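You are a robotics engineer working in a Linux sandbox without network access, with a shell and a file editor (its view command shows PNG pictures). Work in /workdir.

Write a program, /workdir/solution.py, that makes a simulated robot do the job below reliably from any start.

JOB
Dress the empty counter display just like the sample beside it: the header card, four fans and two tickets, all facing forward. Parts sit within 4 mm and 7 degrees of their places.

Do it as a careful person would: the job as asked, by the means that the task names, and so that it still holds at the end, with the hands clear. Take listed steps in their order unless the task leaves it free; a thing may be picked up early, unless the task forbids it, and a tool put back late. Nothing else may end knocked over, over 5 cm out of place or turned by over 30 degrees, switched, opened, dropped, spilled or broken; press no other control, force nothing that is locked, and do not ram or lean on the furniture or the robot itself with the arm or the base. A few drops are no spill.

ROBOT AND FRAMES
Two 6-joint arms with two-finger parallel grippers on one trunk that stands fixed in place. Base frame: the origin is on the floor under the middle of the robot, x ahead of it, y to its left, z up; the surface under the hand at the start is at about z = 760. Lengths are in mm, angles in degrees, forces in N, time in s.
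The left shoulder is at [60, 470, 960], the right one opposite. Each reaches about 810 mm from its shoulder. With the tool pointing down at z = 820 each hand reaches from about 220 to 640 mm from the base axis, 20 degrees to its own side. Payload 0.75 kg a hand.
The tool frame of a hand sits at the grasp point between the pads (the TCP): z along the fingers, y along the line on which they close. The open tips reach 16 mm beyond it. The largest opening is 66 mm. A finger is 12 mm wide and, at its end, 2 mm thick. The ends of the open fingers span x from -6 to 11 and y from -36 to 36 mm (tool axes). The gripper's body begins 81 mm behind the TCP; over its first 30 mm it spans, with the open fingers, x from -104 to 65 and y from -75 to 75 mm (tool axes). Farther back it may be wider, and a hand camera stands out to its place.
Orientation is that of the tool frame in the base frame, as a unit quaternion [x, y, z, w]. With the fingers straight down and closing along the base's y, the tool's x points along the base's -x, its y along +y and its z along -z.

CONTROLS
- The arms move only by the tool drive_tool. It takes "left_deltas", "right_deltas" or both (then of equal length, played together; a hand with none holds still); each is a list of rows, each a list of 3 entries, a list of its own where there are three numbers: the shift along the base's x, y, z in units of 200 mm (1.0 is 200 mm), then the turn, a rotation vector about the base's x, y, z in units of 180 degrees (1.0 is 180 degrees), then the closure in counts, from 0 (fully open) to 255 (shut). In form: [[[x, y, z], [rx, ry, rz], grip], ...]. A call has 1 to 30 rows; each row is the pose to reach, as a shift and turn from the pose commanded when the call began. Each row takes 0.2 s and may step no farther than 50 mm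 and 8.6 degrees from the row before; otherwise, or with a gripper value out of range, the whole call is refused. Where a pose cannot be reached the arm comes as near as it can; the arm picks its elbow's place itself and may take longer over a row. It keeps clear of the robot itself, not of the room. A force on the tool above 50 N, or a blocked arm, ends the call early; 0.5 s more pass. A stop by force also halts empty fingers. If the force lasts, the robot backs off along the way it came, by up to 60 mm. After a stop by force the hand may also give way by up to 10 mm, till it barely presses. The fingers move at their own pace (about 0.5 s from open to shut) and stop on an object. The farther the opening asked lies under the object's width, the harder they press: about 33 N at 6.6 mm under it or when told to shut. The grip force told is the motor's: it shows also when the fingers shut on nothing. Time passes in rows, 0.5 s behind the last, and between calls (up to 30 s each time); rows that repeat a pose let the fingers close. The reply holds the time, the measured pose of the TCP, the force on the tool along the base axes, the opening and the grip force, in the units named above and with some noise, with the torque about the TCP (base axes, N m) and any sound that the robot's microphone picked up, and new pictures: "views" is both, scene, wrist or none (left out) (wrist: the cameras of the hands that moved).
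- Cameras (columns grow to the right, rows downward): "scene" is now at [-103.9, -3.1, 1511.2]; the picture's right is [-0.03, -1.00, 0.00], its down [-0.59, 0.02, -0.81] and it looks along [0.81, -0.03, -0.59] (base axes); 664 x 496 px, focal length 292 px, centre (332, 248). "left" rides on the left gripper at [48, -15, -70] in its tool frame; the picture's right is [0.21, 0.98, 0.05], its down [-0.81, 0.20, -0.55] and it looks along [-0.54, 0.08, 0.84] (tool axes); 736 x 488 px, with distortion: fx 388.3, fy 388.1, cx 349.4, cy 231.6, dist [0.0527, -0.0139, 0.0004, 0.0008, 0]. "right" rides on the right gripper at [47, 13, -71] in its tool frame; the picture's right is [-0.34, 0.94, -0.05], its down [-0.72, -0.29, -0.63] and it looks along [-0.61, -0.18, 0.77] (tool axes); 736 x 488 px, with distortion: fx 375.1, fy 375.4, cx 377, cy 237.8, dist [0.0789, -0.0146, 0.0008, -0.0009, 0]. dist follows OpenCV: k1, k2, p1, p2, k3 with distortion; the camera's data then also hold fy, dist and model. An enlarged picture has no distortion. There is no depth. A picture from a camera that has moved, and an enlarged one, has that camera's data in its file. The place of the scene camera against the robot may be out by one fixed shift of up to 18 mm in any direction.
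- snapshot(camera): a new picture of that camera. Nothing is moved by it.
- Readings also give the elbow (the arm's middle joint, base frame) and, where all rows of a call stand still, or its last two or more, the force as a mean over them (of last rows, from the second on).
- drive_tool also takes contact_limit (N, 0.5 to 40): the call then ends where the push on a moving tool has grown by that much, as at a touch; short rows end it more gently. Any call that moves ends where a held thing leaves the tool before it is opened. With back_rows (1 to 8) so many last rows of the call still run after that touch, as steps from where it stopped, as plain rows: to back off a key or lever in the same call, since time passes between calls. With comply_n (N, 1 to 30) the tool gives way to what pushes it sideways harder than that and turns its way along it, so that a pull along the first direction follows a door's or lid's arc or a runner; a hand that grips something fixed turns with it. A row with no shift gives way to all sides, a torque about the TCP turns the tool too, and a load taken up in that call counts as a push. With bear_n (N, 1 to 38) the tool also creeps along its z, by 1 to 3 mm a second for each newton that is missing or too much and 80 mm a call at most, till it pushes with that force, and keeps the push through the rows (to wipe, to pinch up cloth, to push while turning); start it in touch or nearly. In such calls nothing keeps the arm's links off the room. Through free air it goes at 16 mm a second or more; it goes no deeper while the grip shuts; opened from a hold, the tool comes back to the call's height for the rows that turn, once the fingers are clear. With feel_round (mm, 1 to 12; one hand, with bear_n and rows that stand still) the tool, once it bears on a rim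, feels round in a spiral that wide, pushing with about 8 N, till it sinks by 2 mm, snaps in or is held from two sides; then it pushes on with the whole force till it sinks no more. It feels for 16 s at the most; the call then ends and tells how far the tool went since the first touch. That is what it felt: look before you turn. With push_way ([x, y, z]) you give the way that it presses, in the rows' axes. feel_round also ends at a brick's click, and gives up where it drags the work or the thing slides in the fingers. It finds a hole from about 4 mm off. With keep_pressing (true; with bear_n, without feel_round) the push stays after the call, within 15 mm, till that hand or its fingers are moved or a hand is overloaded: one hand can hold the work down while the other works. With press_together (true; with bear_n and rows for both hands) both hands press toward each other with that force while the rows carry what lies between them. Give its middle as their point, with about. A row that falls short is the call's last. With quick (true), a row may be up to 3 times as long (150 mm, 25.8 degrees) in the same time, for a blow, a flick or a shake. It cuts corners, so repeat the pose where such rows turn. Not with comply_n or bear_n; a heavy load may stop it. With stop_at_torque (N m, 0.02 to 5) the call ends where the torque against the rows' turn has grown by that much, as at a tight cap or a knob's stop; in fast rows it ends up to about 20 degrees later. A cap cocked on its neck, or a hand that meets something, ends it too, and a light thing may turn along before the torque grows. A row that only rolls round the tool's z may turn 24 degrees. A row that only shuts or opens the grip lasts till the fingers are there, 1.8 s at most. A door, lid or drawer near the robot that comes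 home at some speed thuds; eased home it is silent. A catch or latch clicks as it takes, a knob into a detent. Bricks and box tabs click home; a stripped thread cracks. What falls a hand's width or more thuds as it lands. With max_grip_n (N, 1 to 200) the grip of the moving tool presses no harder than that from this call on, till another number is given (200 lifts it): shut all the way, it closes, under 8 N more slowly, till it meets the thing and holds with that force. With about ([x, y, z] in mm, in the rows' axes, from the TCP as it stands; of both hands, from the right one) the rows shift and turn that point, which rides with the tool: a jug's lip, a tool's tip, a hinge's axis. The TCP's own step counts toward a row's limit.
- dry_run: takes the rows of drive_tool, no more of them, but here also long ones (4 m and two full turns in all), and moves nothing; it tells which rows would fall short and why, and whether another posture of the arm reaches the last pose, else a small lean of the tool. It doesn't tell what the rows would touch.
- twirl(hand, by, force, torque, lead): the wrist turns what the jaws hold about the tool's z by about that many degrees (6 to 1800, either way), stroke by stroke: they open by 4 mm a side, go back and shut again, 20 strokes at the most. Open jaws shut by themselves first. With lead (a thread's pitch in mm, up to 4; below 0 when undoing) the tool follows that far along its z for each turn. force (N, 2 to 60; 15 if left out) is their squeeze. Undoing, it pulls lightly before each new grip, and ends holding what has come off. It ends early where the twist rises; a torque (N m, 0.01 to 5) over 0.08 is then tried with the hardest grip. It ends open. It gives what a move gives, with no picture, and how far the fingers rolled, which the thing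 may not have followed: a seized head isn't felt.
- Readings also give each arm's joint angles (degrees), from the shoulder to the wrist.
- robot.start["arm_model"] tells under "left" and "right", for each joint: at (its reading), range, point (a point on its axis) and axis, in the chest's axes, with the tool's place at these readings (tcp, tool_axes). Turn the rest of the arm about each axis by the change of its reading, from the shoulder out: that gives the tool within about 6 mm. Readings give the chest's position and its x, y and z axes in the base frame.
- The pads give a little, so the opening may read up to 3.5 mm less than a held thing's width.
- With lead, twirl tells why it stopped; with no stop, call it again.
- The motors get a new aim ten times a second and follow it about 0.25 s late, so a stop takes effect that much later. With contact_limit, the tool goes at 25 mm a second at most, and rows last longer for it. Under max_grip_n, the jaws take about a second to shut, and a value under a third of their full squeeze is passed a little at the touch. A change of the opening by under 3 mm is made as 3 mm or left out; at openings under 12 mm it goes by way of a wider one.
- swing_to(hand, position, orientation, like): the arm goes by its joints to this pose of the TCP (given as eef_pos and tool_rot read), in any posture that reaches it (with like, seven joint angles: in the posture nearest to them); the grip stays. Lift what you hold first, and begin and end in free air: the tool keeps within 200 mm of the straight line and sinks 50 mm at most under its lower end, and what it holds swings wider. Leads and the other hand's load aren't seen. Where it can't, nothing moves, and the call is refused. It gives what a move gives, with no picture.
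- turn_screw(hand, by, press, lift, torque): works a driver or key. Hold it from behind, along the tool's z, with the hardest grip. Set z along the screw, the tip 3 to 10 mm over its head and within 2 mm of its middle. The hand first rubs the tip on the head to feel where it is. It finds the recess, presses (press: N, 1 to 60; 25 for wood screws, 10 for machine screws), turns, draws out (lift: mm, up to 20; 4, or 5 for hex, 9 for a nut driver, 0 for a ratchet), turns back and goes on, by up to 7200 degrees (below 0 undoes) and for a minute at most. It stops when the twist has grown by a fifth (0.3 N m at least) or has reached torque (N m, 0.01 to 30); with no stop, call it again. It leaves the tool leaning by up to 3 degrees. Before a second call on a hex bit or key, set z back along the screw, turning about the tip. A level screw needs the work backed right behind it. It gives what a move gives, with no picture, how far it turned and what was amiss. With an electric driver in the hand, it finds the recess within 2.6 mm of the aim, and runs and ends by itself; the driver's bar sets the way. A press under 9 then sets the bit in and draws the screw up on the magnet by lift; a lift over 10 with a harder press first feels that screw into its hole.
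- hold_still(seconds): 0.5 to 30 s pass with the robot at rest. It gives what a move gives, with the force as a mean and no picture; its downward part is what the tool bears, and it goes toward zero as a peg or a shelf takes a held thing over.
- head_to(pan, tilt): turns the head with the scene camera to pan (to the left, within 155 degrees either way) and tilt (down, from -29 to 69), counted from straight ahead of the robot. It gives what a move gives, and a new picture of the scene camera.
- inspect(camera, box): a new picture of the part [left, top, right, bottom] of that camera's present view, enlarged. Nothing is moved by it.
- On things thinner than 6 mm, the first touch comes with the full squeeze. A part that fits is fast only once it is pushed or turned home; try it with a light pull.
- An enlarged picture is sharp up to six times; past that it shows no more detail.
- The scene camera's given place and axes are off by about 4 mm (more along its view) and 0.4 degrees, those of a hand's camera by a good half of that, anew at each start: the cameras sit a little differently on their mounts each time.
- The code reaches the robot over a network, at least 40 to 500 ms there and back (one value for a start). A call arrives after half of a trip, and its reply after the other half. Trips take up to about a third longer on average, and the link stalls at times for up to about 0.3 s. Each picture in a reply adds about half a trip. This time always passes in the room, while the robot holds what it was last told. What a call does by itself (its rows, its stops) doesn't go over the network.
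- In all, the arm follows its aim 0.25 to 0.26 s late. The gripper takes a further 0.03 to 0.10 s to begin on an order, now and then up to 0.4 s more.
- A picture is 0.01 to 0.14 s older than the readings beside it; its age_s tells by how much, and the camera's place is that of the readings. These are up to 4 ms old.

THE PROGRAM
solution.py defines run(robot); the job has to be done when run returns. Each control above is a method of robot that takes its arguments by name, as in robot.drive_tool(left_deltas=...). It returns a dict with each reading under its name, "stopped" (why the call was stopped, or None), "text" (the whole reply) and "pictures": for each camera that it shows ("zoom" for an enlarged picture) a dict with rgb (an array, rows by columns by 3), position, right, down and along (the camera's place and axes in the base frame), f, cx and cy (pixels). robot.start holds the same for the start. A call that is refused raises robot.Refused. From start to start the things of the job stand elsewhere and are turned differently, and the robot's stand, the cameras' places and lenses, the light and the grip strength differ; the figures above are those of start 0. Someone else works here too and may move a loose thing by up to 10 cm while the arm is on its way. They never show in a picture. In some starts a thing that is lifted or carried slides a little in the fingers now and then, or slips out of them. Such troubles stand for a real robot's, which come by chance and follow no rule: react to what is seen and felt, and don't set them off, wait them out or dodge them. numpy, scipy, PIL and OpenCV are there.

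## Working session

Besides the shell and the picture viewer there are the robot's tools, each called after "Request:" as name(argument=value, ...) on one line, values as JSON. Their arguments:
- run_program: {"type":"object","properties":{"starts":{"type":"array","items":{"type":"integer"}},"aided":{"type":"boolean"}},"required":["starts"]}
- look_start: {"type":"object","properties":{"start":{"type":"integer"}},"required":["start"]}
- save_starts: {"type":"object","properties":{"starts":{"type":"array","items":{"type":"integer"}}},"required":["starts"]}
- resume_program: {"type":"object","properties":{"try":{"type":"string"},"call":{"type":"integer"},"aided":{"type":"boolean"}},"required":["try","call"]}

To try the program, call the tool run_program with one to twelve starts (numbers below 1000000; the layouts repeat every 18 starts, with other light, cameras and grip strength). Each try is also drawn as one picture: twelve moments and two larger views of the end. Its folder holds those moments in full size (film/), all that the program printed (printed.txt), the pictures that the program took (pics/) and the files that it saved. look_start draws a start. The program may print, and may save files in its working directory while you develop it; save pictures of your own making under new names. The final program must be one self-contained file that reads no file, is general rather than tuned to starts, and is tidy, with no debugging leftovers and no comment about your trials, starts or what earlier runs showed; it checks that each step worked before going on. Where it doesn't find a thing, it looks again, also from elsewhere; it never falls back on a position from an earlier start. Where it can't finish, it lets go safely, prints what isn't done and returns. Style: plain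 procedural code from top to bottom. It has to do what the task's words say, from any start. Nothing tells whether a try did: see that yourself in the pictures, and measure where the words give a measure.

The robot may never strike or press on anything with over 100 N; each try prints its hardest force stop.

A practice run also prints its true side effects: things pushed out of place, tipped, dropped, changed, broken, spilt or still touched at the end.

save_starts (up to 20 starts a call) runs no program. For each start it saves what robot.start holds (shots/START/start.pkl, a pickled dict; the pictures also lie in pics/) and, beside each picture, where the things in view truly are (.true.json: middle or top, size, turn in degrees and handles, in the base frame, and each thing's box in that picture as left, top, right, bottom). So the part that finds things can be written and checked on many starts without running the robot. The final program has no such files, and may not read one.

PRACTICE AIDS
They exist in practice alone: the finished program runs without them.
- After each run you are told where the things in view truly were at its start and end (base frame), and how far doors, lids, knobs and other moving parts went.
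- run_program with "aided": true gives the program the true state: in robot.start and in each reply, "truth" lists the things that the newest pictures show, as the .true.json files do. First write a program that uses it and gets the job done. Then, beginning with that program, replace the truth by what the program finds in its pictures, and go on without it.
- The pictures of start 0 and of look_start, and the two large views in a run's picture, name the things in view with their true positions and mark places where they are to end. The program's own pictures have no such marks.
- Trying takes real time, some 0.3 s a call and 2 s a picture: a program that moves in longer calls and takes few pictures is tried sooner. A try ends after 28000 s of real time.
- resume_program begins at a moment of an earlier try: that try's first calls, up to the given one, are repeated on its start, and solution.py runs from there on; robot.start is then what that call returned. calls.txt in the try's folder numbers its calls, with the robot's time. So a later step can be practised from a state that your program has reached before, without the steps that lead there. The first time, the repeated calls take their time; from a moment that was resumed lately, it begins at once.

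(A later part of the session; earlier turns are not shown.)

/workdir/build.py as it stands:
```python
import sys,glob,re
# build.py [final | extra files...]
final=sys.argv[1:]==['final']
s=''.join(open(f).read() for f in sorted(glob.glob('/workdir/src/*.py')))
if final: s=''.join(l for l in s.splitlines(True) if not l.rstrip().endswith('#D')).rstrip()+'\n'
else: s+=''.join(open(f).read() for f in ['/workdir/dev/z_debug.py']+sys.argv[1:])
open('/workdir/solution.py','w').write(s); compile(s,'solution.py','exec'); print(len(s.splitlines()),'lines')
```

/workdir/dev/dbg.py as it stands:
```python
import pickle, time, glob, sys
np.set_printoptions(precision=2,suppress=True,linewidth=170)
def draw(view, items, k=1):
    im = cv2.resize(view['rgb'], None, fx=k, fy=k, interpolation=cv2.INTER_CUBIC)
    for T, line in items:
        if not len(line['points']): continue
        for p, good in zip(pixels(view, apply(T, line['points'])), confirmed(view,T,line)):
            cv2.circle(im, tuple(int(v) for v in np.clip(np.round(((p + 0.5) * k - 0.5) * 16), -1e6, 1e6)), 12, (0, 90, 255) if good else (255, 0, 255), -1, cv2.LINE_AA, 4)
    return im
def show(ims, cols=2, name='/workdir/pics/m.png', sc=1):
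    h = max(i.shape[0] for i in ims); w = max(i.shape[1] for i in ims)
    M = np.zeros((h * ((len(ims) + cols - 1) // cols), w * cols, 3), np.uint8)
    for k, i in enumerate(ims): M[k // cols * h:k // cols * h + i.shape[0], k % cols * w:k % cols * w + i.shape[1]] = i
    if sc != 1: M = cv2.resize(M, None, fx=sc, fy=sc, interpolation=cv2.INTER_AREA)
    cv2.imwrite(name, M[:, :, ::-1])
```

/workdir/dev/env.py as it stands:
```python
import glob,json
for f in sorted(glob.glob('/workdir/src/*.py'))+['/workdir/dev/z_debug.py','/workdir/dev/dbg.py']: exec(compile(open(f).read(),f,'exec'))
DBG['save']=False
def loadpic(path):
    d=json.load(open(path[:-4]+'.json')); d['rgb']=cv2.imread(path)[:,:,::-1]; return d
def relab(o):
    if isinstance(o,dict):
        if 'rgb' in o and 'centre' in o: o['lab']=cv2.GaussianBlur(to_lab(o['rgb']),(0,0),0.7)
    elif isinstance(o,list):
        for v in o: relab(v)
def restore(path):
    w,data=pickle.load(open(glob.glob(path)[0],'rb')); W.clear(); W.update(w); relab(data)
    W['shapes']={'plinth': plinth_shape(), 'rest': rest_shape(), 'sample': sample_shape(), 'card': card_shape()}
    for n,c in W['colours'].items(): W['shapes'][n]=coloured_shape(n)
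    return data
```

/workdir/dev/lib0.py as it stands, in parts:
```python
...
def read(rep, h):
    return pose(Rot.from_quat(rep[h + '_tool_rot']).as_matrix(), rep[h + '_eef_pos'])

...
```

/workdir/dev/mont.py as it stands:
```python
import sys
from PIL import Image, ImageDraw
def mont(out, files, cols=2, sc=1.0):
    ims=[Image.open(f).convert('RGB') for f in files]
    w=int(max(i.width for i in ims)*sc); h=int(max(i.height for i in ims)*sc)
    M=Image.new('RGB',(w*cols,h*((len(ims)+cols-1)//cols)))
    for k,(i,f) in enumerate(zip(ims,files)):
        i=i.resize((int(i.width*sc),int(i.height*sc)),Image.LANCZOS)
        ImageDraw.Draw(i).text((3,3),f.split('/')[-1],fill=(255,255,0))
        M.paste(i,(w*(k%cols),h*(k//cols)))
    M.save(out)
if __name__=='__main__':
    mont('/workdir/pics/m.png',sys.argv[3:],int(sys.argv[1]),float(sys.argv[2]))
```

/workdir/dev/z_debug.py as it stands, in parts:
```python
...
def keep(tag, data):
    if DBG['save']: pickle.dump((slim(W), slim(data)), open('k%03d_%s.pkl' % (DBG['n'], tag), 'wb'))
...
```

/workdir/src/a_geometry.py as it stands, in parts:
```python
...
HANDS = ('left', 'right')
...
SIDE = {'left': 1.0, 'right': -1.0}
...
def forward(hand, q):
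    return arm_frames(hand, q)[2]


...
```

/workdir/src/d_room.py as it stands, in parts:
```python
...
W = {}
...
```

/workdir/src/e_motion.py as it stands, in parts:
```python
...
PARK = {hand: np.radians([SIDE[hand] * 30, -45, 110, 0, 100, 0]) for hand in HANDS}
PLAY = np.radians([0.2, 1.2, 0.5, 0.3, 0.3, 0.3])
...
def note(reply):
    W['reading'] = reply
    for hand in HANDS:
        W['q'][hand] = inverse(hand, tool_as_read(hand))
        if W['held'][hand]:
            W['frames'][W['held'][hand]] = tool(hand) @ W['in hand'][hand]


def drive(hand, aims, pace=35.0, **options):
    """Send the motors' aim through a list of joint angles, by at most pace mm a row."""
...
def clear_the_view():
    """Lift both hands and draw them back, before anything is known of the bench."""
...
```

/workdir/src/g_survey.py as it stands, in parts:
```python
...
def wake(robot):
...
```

View /workdir/runs/016_start1/film.png

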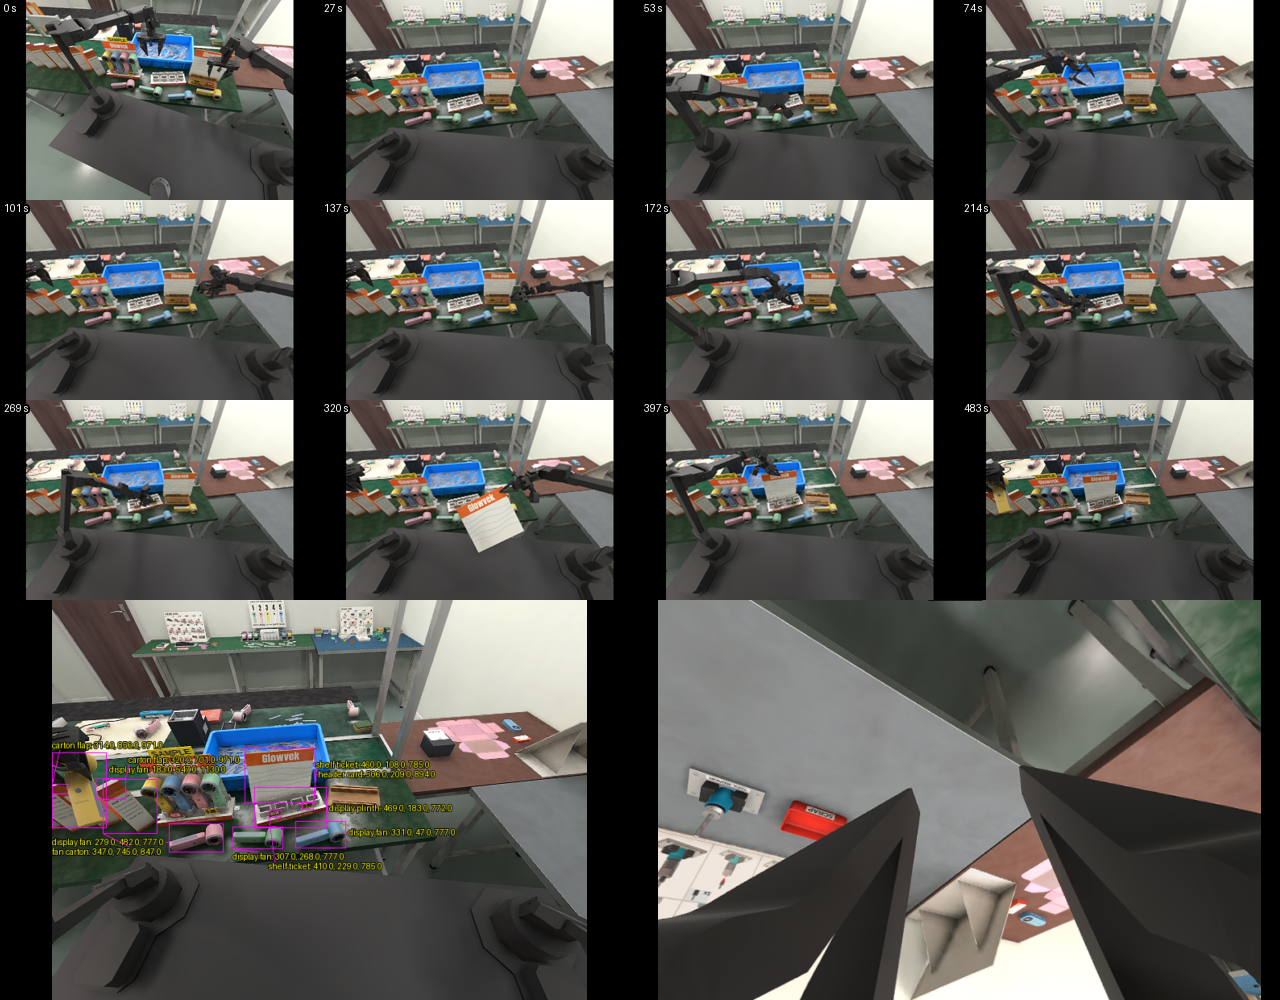

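```bash
cd /workdir && tail -n +27 runs/016_start3/dbg.txt | cut -c11- | sed 's/  */ /g' | grep -v " line "
```

```text
 138 #12 fit r/t1 0.91(57) r/rt 0.97(123)
 138 #13 before [ 1.17 0.25 0.49 -0.12 0.02 -0.17]
 143 #13 at [ 1.3 -1.56 0.27 0.45 0.15 0.03]
 144 #13 shut 1.7 2.1384348173754546
 147 #13 fit r/t1 1.00(27) s/t1 1.00(51)
 147 #14 hold right ticket 1 1.7 [ 0.33 0.2 -0.04 0.66 -0.77 0.07]
 155 #14 fit r/t1 0.96(27) s/t1 0.84(49)
 155 #15 hold right ticket 1 1.7 [-0.36 0.06 0.54 0.87 -0.29 -0.62]
 155 #15 fit r/ph 0.86(542) r/t1 0.96(27)
 155 #16 hover [ 1.85 -4.05 27.91 -0.39 -1.18 1.68]
 160 #16 fit r/ph 0.91(546) r/t1 0.93(27)
 160 #17 hover [-2. 1.97 26.78 0.14 0.39 -0.07]
 173 #17 in [ 0.94 -1.47 12.39 -0.29 -0.05 0.1 ]
 175 #17 down [-2.56 -0.7 9.67 0.03 0.45 -0.01]
 175 #17 fit r/ph 0.88(605) r/t1 0.89(27)
 175 #18 seen [-2.68 0.33 9.88 0.22 0.39 -0.48]
 177 #18 fit r/ph 0.92(520) r/t1 0.85(27)
 177 #19 hover [ 1.23 -0.88 33.62 -0.11 -0.47 -0.11]
 183 #19 fit r/ph 0.88(534) r/t1 0.93(27)
 183 #20 hover [-0.66 0.26 25.86 0.12 0.17 -0.21]
 191 #20 in [-1.38 -1.06 10.3 -0.19 0.3 0.14]
 193 #20 down [-2.53 -1.23 3.91 -0.08 0.64 -0.03]
 193 #20 fit r/ph 0.86(651) r/t1 0.93(27)
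 193 #21 seen [-2.53 -0.33 4.4 0.26 0.66 -0.13]
 198 #21 PICK ticket 2 1.4649005483335953 right 0,32/-10^ -7
 204 #21 fit r/t2 0.84(50) r/rt 0.80(197)
 204 #22 before [ 4.86 1.94 -13.52 2.24 -0.01 -1.06]
 209 #22 fit r/t2 0.81(62) r/rt 0.83(231)
 209 #23 before [-0.19 -0.52 0.81 -0.37 -0.13 -0.32]
 212 #23 at [ 0.75 1.01 -0.76 0.08 0.01 -0.31]
 214 #23 shut 1.9 2.1384348173754546
 216 #23 fit r/t2 0.93(29) s/t2 0.98(53)
 216 #24 hold right ticket 2 1.7 [ 5.71 0.21 1.71 0.25 -0.66 -0.03]
 221 #24 fit r/t2 0.70(30) s/t2 1.00(49)
 221 #25 hold right ticket 2 1.7 [ 0.44 0.02 0.25 -0.22 0.1 -0.14]
 221 #25 fit r/ph 0.86(635) r/t2 0.67(30)
 221 #26 hover [-1.91 -1.89 36.51 0.83 -0.69 0.66]
 226 #26 fit r/ph 0.86(611) r/t2 0.90(29)
 226 #27 hover [ 0.22 0.28 24.33 0.05 -0.04 0.07]
 238 #27 in [ 0.29 -0.93 9.49 -0.11 -0.13 0.11]
 240 #27 down [-0.62 -0.23 1.61 -0.01 0.07 0.17]
 240 #27 fit r/ph 0.84(634) r/t2 0.90(31)
 240 #28 seen [-1.19 0.6 2.03 0.16 0.27 0.11]
 244 #28 PICK card 1.9351205371566151 right 98,100/-60^ -8
 254 #28 fit r/cd 0.39(147) r/rt 0.34(252)
 254 #29 SETBACK the card is not where it was
 254 #29 PICK fan 1 5.0 right A60/0^ 0
 266 #29 fit r/f1 0.68(340)
 266 #30 before [ 6.04 -3.49 -12.77 -0.03 1.31 0.48]
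 269 #30 fit r/f1 0.68(371)
 269 #31 before [ 1.35 -0.24 0.65 0.35 0.11 -0.23]
 273 #31 at [-0.36 0.72 -0.7 0.07 -0.24 -0.04]
 274 #31 shut 25.0 25.661217808505455
 276 #31 fit r/f1 0.77(416) s/f1 0.80(380)
 276 #32 hold right fan 1 25.0 [-0.2 -0.12 0.03 0.89 -0.04 -0.6 ]
 276 #32 PASS fan 1 4.25 A60/0^ B100/-20v
 280 #32 fit r/f1 0.77(330) s/f1 0.82(252)
 280 #33 hold right fan 1 25.0 [ 0.03 0.19 0.02 -0.46 0.02 -0.02]
 290 #33 fit l/f1 0.47(441)
 290 #34 before [ 0.67 -1.69 -11.08 -0.47 -0.18 -0.33]
 291 #34 fit l/f1 0.52(490)
 291 #35 before [-0.42 0.15 -0.22 0.06 -0.36 -0.15]
 293 #35 at [-0.38 1.17 0.38 -0.05 -0.08 -0. ]
 295 #35 shut 42.4 42.554852865771544
 304 #35 fit l/f1 0.63(377) s/f1 0.85(314)
 304 #36 hold left fan 1 42.2 [-0.05 0.06 0.37 0.1 -0.15 -0.11]
 310 #36 fit l/f1 0.71(381) s/f1 0.67(99)
 310 #37 hold left fan 1 42.2 [-0.22 0.39 0.45 -0.61 0.86 -0.41]
 310 #37 fit l/f1 0.73(383)
 310 #38 SETBACK the plinth is not where it was
```

```bash
cd /workdir && awk '$1>=176 && $1<=220' runs/016_start1/trace.txt | sed 's/  */ /g' | sed 's/ w .*//' | head -48
```

```text
176 l step [ 32.3 12.93 30.04 -56.89 -21.67 98.58] miss [ 0.05 -0.06 0.2 -0.46 0.02 0.32] mm [ 0.26 -0.35 -0.1 ]
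178 l step [ -2.3 1.41 3.67 -17.47 -2.72 11.51] miss [-0.2 -0.17 0.04 0.61 0.3 -0.62] mm [ 2.1 1.93 -1.14]
179 l step [-0.2 -0.17 0.04 0.61 0.3 -0.62] miss [ 0.23 0.41 -0.2 0.37 0.35 -0.02] mm [-0.3 -0.27 1.46]
180 l step [ 0.23 0.41 -0.2 0.37 0.35 -0.02] miss [ 0.18 0.38 -0. -0.65 0.3 0.51] mm [-0.8 -0.57 1.36]
182 l step [ 0.18 0.38 -0. -0.65 0.3 0.51] miss [-0.06 -0.26 -0.06 0.67 -0.31 -0.71] mm [ 0.2 -0.07 -0.74]
183 l step [-0.25 0.28 0.27 -1.44 -0.05 1.05] miss [-0.3 0.04 0.07 -0.48 -0.26 0.41] mm [0.63 0.79 0.75]
184 l step [-0.3 0.46 0.06 -0.99 -0.08 1.04] miss [ 0.1 -0.15 0.03 0.22 -0. 0.19] mm [-0.18 -0.52 -0.7 ]
186 l step [ 0.1 0.06 0.02 -0.03 0.08 0.51] miss [ 0.06 0.05 -0. 0.1 -0.08 -0.18] mm [-0.04 -0.58 0.57]
187 l step [ 0.06 0.26 -0.01 -0.15 0.01 0.14] miss [-0.09 0.08 0.13 -0.66 0.05 0.4 ] mm [0.21 0.16 0.45]
189 l step [-0.09 1.98 0.04 -2.85 0.87 3.11] miss [-0.03 0.7 -0.01 -0.23 -0.19 0.29] mm [ 1.22 -0.95 4.92]
190 l step [-0.03 2.37 -0.14 -2. 0.57 2.5 ] miss [ 0.21 1.36 0.03 0.48 -0.81 -0.47] mm [ 3.26 -4.43 11.53]
192 l step [ 0.53 -5.56 0.14 9.74 -3.27 -11.21] miss [ 0.16 -0.1 0.16 0.27 0.32 -0.16] mm [ 1.01 -0.42 -0.43]
194 l step [ 0.44 2.02 -0.03 -1.08 1.65 2.6 ] miss [ 0.21 0.13 0. 0.49 0.3 -0.09] mm [ 0.67 -0.58 0.62]
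195 l step [ 0.31 0.77 -0.04 -0.01 0.82 0.82] miss [-0.17 -0.12 -0.14 0.29 -0.5 -0.6 ] mm [-0.44 0.12 0.02]
196 l step [-0.17 0.29 -0.15 -0.21 -0.35 0.03] miss [ 0.07 -0.16 -0.04 -0.21 -0.02 -0.06] mm [-1.35 -0.19 -1.34]
198 l step [ 0.07 0.05 -0.05 -0.46 0.06 0.25] miss [ 0.03 0. 0.14 -0.21 -0.01 0.23] mm [ 0.4 -0.55 0.43]
199 l step [ 0.03 0.21 0.13 -0.46 0.07 0.53] miss [-0.1 -0.04 0.07 0.21 -0.04 0.09] mm [1.14 0.29 0.3 ]
200 l step [-0.1 -0.04 0.07 0.21 -0.04 0.09] miss [ 0.05 0.03 -0.05 -0.98 0.5 0.63] mm [-1.86 1.09 -1.9 ]
201 l step [ 0.05 0.03 -0.05 -0.98 0.5 0.63] miss [-0.02 0.01 0.32 -0.03 0.13 0.02] mm [ 2.34 -0.31 1. ]
202 l step [-0.02 0.01 0.32 -0.03 0.13 0.02] miss [ 0.06 -0. 0.14 0.47 0.14 -0.22] mm [ 1.74 -0.31 0.6 ]
204 l step [ 0.06 -0. 0.14 0.47 0.14 -0.22] miss [ 0.04 -0.01 -0. -0.42 0.04 1.44] mm [-0.96 -0.11 -0.5 ]
206 l step [ 0.04 1.87 -0.1 -2.58 0.78 4.14] miss [-0.03 0.48 -0.11 0.37 -0.56 -0.35] mm [ 0.84 -1.32 4.35]
207 l step [-0.03 2.13 -0.25 -1.39 0.12 1.87] miss [ 0.12 1.42 -0.26 0.76 -0.81 -0.75] mm [ 2.37 -3.2 11.04]
209 l step [ 0.14 -5.55 -0.04 9.15 -3.34 -11.31] miss [ 0.01 -0.18 -0.02 0.17 -0.38 -0.33] mm [-0.7 -0.84 -0.34]
210 l step [ 0.07 1.83 0.12 -2.31 0.72 3.08] miss [ 0.08 0.1 -0.19 0.62 -0.04 -0.49] mm [-0.21 -0.21 0.55]
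212 l step [ 0.11 0.73 -0.2 -0.09 0.4 0.41] miss [ 0.04 0.06 -0.24 0.8 0.05 -0.72] mm [-0.05 0.38 0.01]
213 l step [ 0.04 0.47 -0.25 0.29 0.2 -0.09] miss [-0.08 0.09 0.06 -1.09 -0.04 0.88] mm [-1.16 0.16 0.05]
214 l step [-0.08 0.3 0.06 -1.34 0.03 1.19] miss [ 0.03 -0.05 -0. -0.29 0.1 0.41] mm [-0.72 0.11 -0.78]
216 l step [ 0.03 0.16 -0.01 -0.53 0.18 0.72] miss [ 0.01 0.06 -0.03 0.43 -0.21 -0.31] mm [ 0.53 -0.55 1.09]
217 l step [ 0.01 0.06 -0.03 0.43 -0.21 -0.31] miss [-0.01 -0.02 0.01 -0.09 -0.16 -0.18] mm [-0.27 -0.35 0.19]
218 l step [-0.01 1.86 -0.09 -2.24 0.57 2.51] miss [-0.1 0.54 0.12 -0.46 -0.15 0.02] mm [ 1.52 -0.57 4.03]
220 l step [-0.1 2.19 -0.02 -2.21 0.52 2.24] miss [-0.21 0.04 0.03 0.16 -0.67 -1.15] mm [ 1.04 -0.55 2.1 ]
```

```bash
cd /workdir && cat dev/e4.py dev/e5.py; ls runs/008_start2 runs/009_start2
```

```text
def run(robot):
    init(robot)
    P=things(robot.start,'display plinth')[0]
    for h in SIDE:
        C=S['cmd'][h].copy(); C[2,3]=max(C[2,3],1080)
        line(h,C)
        r=jmove(h, np.radians([SIDE[h]*10,-45,110,0,100,0]))
    for h in SIDE:
        T=tool([470,SIDE[h]*50,960],[.3,-SIDE[h]*.7,-.7],[SIDE[h],0,0])
        jmove(h,T); q=min(ik(h,T),key=lambda a:np.abs(a-joints(S['rep'],h)).sum())
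        for k in range(3): send(h,[T],tag='a'+h)
        for k in range(2): note('a'+h,robot.hold_still(seconds=5))
        for d in list(np.arange(1,9)*.3)+list(np.arange(7,-9,-1)*.3):
            send(h,[fk(h,q+np.radians(d)*np.array([1,1,-1,1,1,1]))],tag='a'+h)
        for k in range(2): note('a'+h,robot.hold_still(seconds=5))
        jmove(h, np.radians([SIDE[h]*10,-45,110,0,100,0]))
    h='left'; W=pose(rz(np.radians(P['yaw'])),[*P['centre'][:2],P['foot_top_z'][0]])
    T=W@tool([-96,-4,130],[0.2,0.1,-1],[0,1,0]); U=T.copy(); U[2,3]=1050
    send(h,[S['cmd'][h]],grip=255)
    jmove(h,W@tool([-96,-4,280],[0.6,0.4,-1],[0,1,0])); line(h,T)
    for k in range(3):
        C=S['cmd'][h].copy(); C[:3,3]+=T[:3,3]-read(S['rep'],h)[:3,3]; line(h,C)
    C=S['cmd'][h].copy(); C[2,3]-=86; r=line(h,C,contact_limit=10,views='wrist',tag='down')
    for k in range(7):
        C=S['cmd'][h].copy(); C[0,3]-=12; r=line(h,C,tag='pull'); print(r['left_eef_pos'],np.round(C[:3,3],1),r['left_ft_force'])
    C=S['cmd'][h].copy(); C[2,3]-=40; r=line(h,C,contact_limit=6,step=4,tag='down'); print(r['text'][:700],r['stopped'])
    C=S['cmd'][h].copy(); C[2,3]+=80; r=line(h,C); print(r['left_eef_pos'],np.round(C[:3,3],1))
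    dump()
def run(robot):
    init(robot); np.set_printoptions(precision=2,suppress=True,linewidth=160)
    P=things(robot.start,'display plinth')[0]
    for h in SIDE:
        C=S['cmd'][h].copy(); C[2,3]=max(C[2,3],1080)
        line(h,C)
        r=jmove(h, np.radians([SIDE[h]*10,-45,110,0,100,0]))
    h='left'
    T=tool([430,50,980],[.5,-.3,-.7],[1,1,0])
    jmove(h,T); send(h,[T],tag='b')
    r=note('b',robot.swing_to(hand=h,position=T[:3,3].tolist(),orientation=Rot.from_matrix(T[:3,:3]).as_quat().tolist())); print(r['text'][-300:])
    send(h,[T],tag='b')
    q=min(ik(h,T),key=lambda a:np.abs(a-joints(S['rep'],h)).sum())
    for j in range(6):
        for d in [3,0,-.2,-.4,-.6,-3,0,.2,.4,.6,0]:
            send(h,[fk(h,q+np.radians(d)*np.eye(6)[j])],tag='b')
    W=pose(rz(np.radians(P['yaw'])),[*P['centre'][:2],P['foot_top_z'][0]])
    T=W@tool([-96,-4,130],[0.2,0.1,-1],[0,1,0]); U=T.copy(); U[2,3]=1050
    send(h,[S['cmd'][h]],grip=255)
    jmove(h,W@tool([-96,-4,280],[0.6,0.4,-1],[0,1,0])); line(h,T)
    for dz in (0,0,50,0,0,36,0):
        T[2,3]-=dz
        C=S['cmd'][h].copy(); C[:3,3]+=T[:3,3]-read(S['rep'],h)[:3,3]; line(h,C)
    for k in range(7):
        C=S['cmd'][h].copy(); C[0,3]-=8; r=line(h,C,tag='pull'); print(r['left_eef_pos'],np.round(C[:3,3],1),r['left_ft_force'])
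    C=S['cmd'][h].copy(); C[2,3]+=80; r=line(h,C)
    dump()
runs/008_start2:
calls.txt
film
film.png
log.pkl
pics
printed.txt
solution.py

runs/009_start2:
calls.txt
film
film.png
log.pkl
pics
printed.txt
solution.py
```

```bash
cd /workdir && cat > dev/e10.py <<'E'
@guarded
def run(robot):
    wake(robot); clear_the_view(); R=[]
    def rec(tag,h): R.append((tag,h,W['reading']['clock'],W['aim'][h].copy(),W['q'][h].copy(),W['reading'][h+'_joint angles']))
    for h in HANDS:
        q0=np.radians([-SIDE[h]*25,5,95,SIDE[h]*30,45,20]); rnd=np.random.default_rng(0)
        drive(h,[q0-np.radians(4),q0,q0]); rec('s',h)
        if h=='left':
            st=np.radians([.04,.12,.06,.06,.06,.06])
            for k in list(range(-1,-31,-1))+list(range(-29,1)):
                drive(h,[q0+k*st]); rec('s',h)
        for k in range(12):
            q=q0+np.radians(rnd.normal(0,.5,6))
            drive(h,[q-3*PLAY-np.radians(.5)]*2+list(np.linspace(q-np.radians(.5),q,5))+[q]); rec('one',h)
        for k in range(12):
            q=q0+np.radians(rnd.normal(0,.5,6))
            drive(h,[q+(-1)**i*a*np.radians([.5,1.8,1,1,1,1]) for i,a in enumerate(np.linspace(1,0.3,24))]+[q,q]); rec('dith',h)
        for k in range(12):
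            q=q0+np.radians(rnd.normal(0,.5,6))
            drive(h,[q+(-1)**i*a*np.radians([.5,1.8,1,1,1,1]) for i,a in enumerate(np.linspace(1,0.3,14)) for _ in (0,1)]+[q,q]); rec('dith2',h)
        drive(h,[q0-np.radians(4),q0,q0]); rec('creep',h)
        for k in range(4): note(robot.hold_still(seconds=2)); rec('creep',h)
        drive(h,[PARK[h]])
    keep('R',R)
E
python3 build.py dev/e10.py
```

```text
1427 lines
```

Request:
run_program(starts=[3], aided=true)

```text
start 3: the program ran to its end; ended at 573 s after 200 calls; force stops 0; side effects: none; picture: runs/017_start3/film.png
truly, at the start (base frame, mm): display plinth middle [477.0, -28.0, 782.0], turned -103.0 degrees; header card middle [549.0, -349.0, 896.0], turned -86.0 degrees; display fan middle [329.0, -142.0, 787.0], turned -98.0 degrees; display fan middle [372.0, 77.0, 787.0], turned 103.0 degrees; display fan middle [363.0, 316.0, 787.0], turned -66.0 degrees; display fan middle [364.0, -352.0, 787.0], turned 111.0 degrees; shelf ticket middle [469.0, -407.0, 794.0], turned -86.0 degrees; shelf ticket middle [462.0, -301.0, 794.0], turned -86.0 degrees; card rest middle [506.0, -351.0, 779.0], turned -86.0 degrees; trim strip middle [683.0, -158.0, 775.0], turned -139.0 degrees; trim strip middle [677.0, -94.0, 778.0], turned 108.0 degrees; trim strip middle [717.0, -131.0, 773.0], turned 81.0 degrees; trim strip middle [729.0, -156.0, 773.0], turned 135.0 degrees; trim strip middle [716.0, -114.0, 774.0], turned 117.0 degrees; trim strip middle [732.0, -77.0, 775.0], turned 133.0 degrees
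truly, at the end (base frame, mm): display plinth middle [477.0, -28.0, 782.0], turned -103.0 degrees; header card middle [546.0, -349.0, 896.0], turned -86.0 degrees; display fan middle [329.0, -142.0, 787.0], turned -98.0 degrees; display fan middle [372.0, 77.0, 787.0], turned 103.0 degrees; display fan middle [363.0, 316.0, 787.0], turned -66.0 degrees; display fan middle [364.0, -352.0, 787.0], turned 111.0 degrees; shelf ticket middle [470.0, -407.0, 794.0], turned -86.0 degrees; shelf ticket middle [463.0, -301.0, 794.0], turned -86.0 degrees; carton flap middle [398.0, 520.0, 980.0], turned to 125.0 degrees (shut 0.0, open 150.0); carton flap middle [455.0, 646.0, 980.0], turned to 125.0 degrees (shut 0.0, open 150.0); carton flap middle [450.0, 746.0, 980.0], turned to 125.0 degrees (shut 0.0, open 150.0); fan carton middle [441.0, 548.0, 856.0], turned 123.0 degrees; fan carton middle [503.0, 665.0, 856.0], turned 111.0 degrees
truly, parts that move: carton flap turns from 0 (shut) to 150 (open) degrees: 125 at the start, 125 to 125 on the way, 125 at the end; carton flap turns from 0 (shut) to 150 (open) degrees: 125 at the start, 125 to 125 on the way, 125 at the end; carton flap turns from 0 (shut) to 150 (open) degrees: 125 at the start, 125 to 125 on the way, 125 at the end; carton flap turns from 0 (shut) to 150 (open) degrees: 125 at the start, 125 to 125 on the way, 125 at the end
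```

```bash
cd /workdir/dev && cat > t22.py <<'E'
exec(open('env.py').read())
R=restore('../runs/017_start3/k000_R.pkl')
S=[r for r in R if r[0]=='s' and r[1]=='left']; q0=S[0][3]
im=np.full((600,1200,3),255,np.uint8)
for j in range(6):
    a=np.degrees([r[3][j]-q0[j] for r in S]); q=np.degrees([r[4][j]-q0[j] for r in S]); sc=250/np.ptp(a)
    P=np.c_[j%3*400+350+a*sc,j//3*300+20-(q-q.max())*sc].astype(int)
    for k,p in enumerate(P): cv2.circle(im,tuple(map(int,p)),2,(255,0,0) if k<31 else (0,0,255),-1)
    cv2.putText(im,'j%d range %.2f'%(j,np.ptp(a)),(j%3*400+10,j//3*300+20),0,.5,(0,0,0))
    print(j,(q-a)[[0,20,25,30,50,55,60]])
show([im],1)
for h in HANDS:
  for tag in('one','dith','dith2'):
    E=np.degrees([r[4]-r[3] for r in R if r[0]==tag and r[1]==h]); P=np.array([forward(h,r[4])[:3,3]-forward(h,r[3])[:3,3] for r in R if r[0]==tag and r[1]==h])
    print(h,tag,E.mean(0),E.std(0),P.std(0))
  print(np.array([np.r_[np.degrees(r[4]-r[3]),forward(h,r[4])[:3,3]-forward(h,r[3])[:3,3]] for r in R if r[0]=='creep' and r[1]==h]))
E
python3 t22.py
```

```text
0 [-0.1   0.09  0.   -0.07 -0.15 -0.18 -0.13]
1 [-0.02  2.23  2.23  1.93 -0.04 -0.03  0.14]
2 [ 0.38  0.79  0.69  0.87  0.2   0.33 -0.07]
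3 [-0.17 -0.34  0.06  0.31 -0.09 -0.01 -0.37]
4 [-0.27  0.21  0.4   0.12 -0.17 -0.25  0.1 ]
5 [-0.2   0.38 -0.14 -0.31 -0.09 -0.08  0.14]
left one [-0.11  0.12  0.08 -0.26 -0.12  0.02] [0.07 0.08 0.17 0.15 0.13 0.16] [0.39 0.53 0.79]
left dith [-0.04  1.14  0.42 -0.09  0.14 -0.05] [0.05 0.09 0.16 0.12 0.13 0.17] [0.51 0.57 0.88]
left dith2 [-0.04  1.14  0.36 -0.28  0.08  0.04] [0.07 0.13 0.17 0.12 0.15 0.2 ] [0.68 0.61 1.05]
[[-0.07 -0.03  0.28 -0.19 -0.4  -0.16 -0.51 -1.4  -1.32]
 [-0.07 -0.03  0.28 -0.19 -0.4  -0.16 -0.51 -1.4  -1.32]
 [-0.07 -0.03  0.28 -0.19 -0.4  -0.16 -0.51 -1.4  -1.32]
 [-0.07 -0.03  0.29 -0.19 -0.41 -0.18 -0.51 -1.4  -1.42]
 [-0.07 -0.03  0.29 -0.19 -0.41 -0.18 -0.51 -1.4  -1.42]]
right one [-0.03  0.11  0.12 -0.18 -0.12  0.04] [0.07 0.1  0.16 0.21 0.14 0.21] [0.59 0.38 0.74]
right dith [ 0.03  1.17  0.49  0.09  0.14 -0.05] [0.08 0.11 0.17 0.18 0.14 0.22] [0.52 0.51 1.53]
right dith2 [ 0.    1.03  0.63  0.06 -0.1   0.01] [0.1  0.19 0.21 0.25 0.14 0.29] [0.73 0.75 1.51]
[[-0.21 -0.15  0.83 -0.05 -0.32  0.02 -1.61 -2.4  -4.12]
 [-0.2  -0.08  0.81  0.11 -0.14 -0.08 -2.01 -2.4  -5.02]
 [-0.2  -0.08  0.81  0.11 -0.14 -0.08 -2.01 -2.4  -5.02]
 [-0.2  -0.08  0.81  0.11 -0.14 -0.08 -2.01 -2.4  -5.02]
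 [-0.2  -0.08  0.81  0.11 -0.14 -0.08 -2.01 -2.4  -5.02]]
```

View /workdir/pics/m.png

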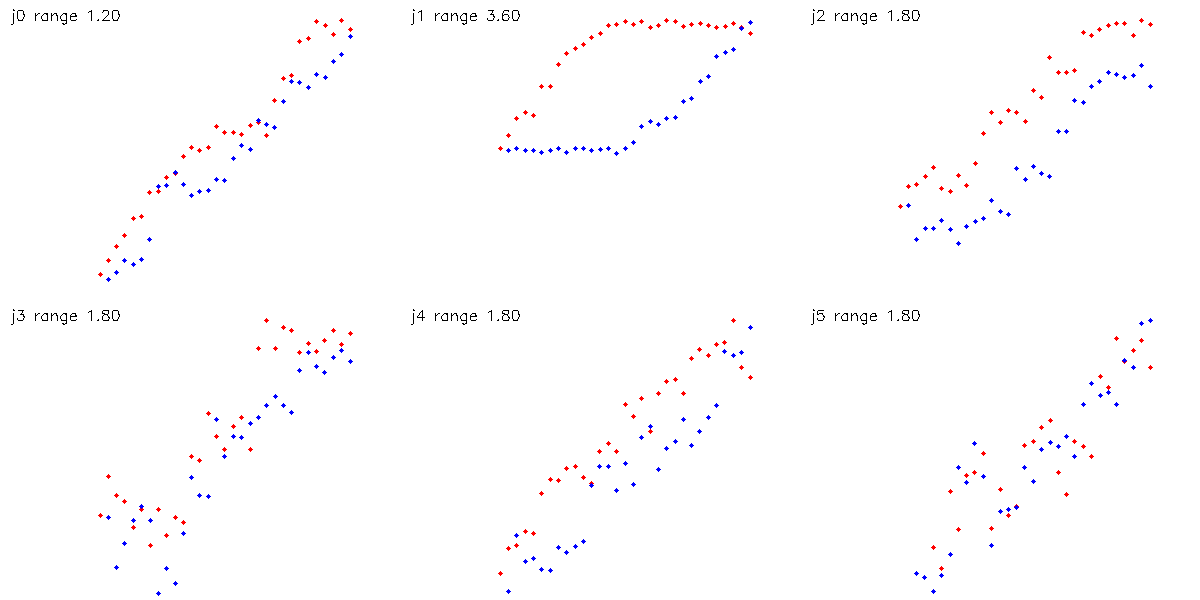

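```bash
cd /workdir/dev && cat > t22.py <<'E'
exec(open('env.py').read())
R=restore('../runs/017_start3/k000_R.pkl')
S=[r for r in R if r[0]=='s' and r[1]=='left']; q0=S[0][3]
print(S[0][5],np.degrees(S[0][4]))
J=lambda r:np.radians(np.delete(r[5],2))
im=np.full((600,1200,3),255,np.uint8)
for j in range(6):
    a=np.degrees([r[3][j]-q0[j] for r in S]); q=np.degrees([J(r)[j]-q0[j] for r in S]); sc=250/np.ptp(a)
    P=np.c_[j%3*400+350+a*sc,j//3*300+20-(q-q.max())*sc].astype(int)
    for k,p in enumerate(P): cv2.circle(im,tuple(map(int,p)),2,(255,0,0) if k<31 else (0,0,255),-1)
    cv2.putText(im,'j%d range %.2f'%(j,np.ptp(a)),(j%3*400+10,j//3*300+20),0,.5,(0,0,0))
show([im],1)
for h in HANDS:
  for tag in('one','dith','dith2'):
    E=np.degrees([J(r)-r[3] for r in R if r[0]==tag and r[1]==h]); D=np.degrees([J(r)-r[4] for r in R if r[0]==tag and r[1]==h])
    print(h,tag,E.mean(0),E.std(0),D.std(0))
E
python3 t22.py
```

```text
[25.1, 5.0, 0.0, 95.3, -29.8, 44.8, -19.9] [-25.1    4.98  95.38  29.83  44.73  19.8 ]
left one [ 49.98   0.13   0.07 -59.53  -0.07 -40.44] [1.24 0.08 0.15 1.05 0.11 0.75] [1.23 0.03 0.08 1.02 0.08 0.81]
left dith [ 50.43   1.17   0.38 -59.54   0.18 -40.55] [1.13 0.07 0.14 1.02 0.11 0.79] [1.14 0.04 0.06 1.08 0.07 0.84]
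left dith2 [ 49.8    1.17   0.33 -59.55   0.12 -40.01] [0.65 0.12 0.17 0.95 0.14 0.98] [0.63 0.04 0.05 0.9  0.06 1.01]
right one [-0.05  0.12  0.08 -0.11 -0.07 -0.05] [0.07 0.06 0.12 0.2  0.13 0.16] [0.05 0.05 0.08 0.07 0.07 0.09]
right dith [ 0.03  1.19  0.48  0.1   0.17 -0.1 ] [0.06 0.09 0.17 0.16 0.14 0.21] [0.05 0.04 0.05 0.09 0.07 0.11]
right dith2 [-0.01  1.04  0.59  0.14 -0.03 -0.12] [0.11 0.19 0.2  0.21 0.15 0.25] [0.04 0.04 0.05 0.08 0.05 0.1 ]
```

View /workdir/pics/m.png

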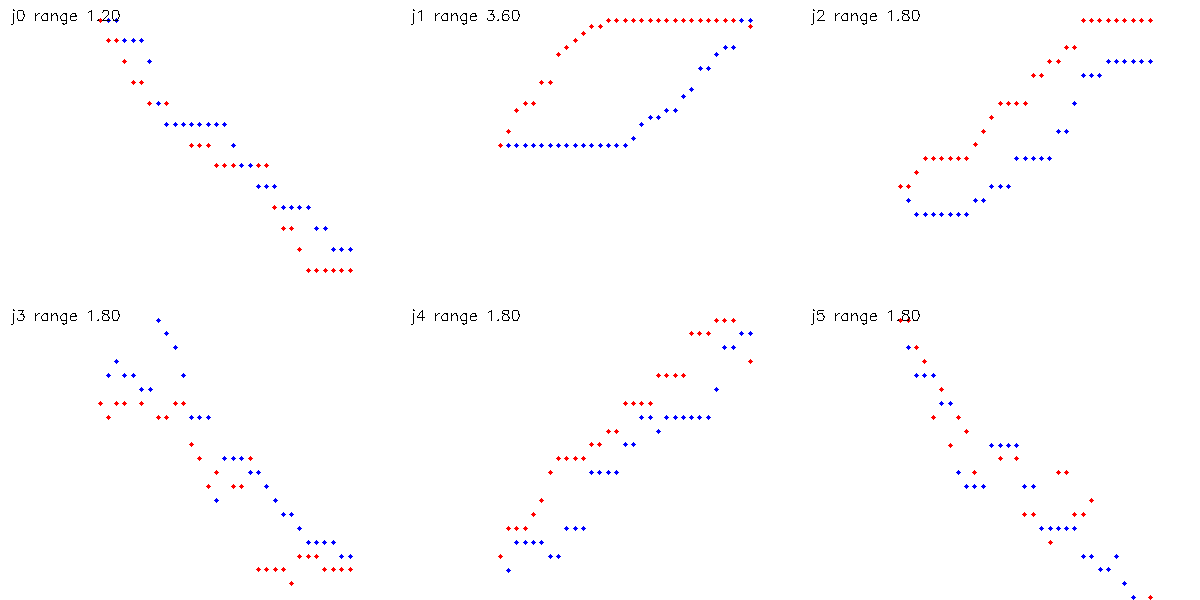

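```bash
cd /workdir && python3 dev/mont.py 2 0.9 runs/016_start3/fit028_0.jpg runs/016_start3/fit037_0.jpg runs/016_start1/fit058_0.jpg runs/016_start1/fit020_0.jpg
```

```text
(no output)
```

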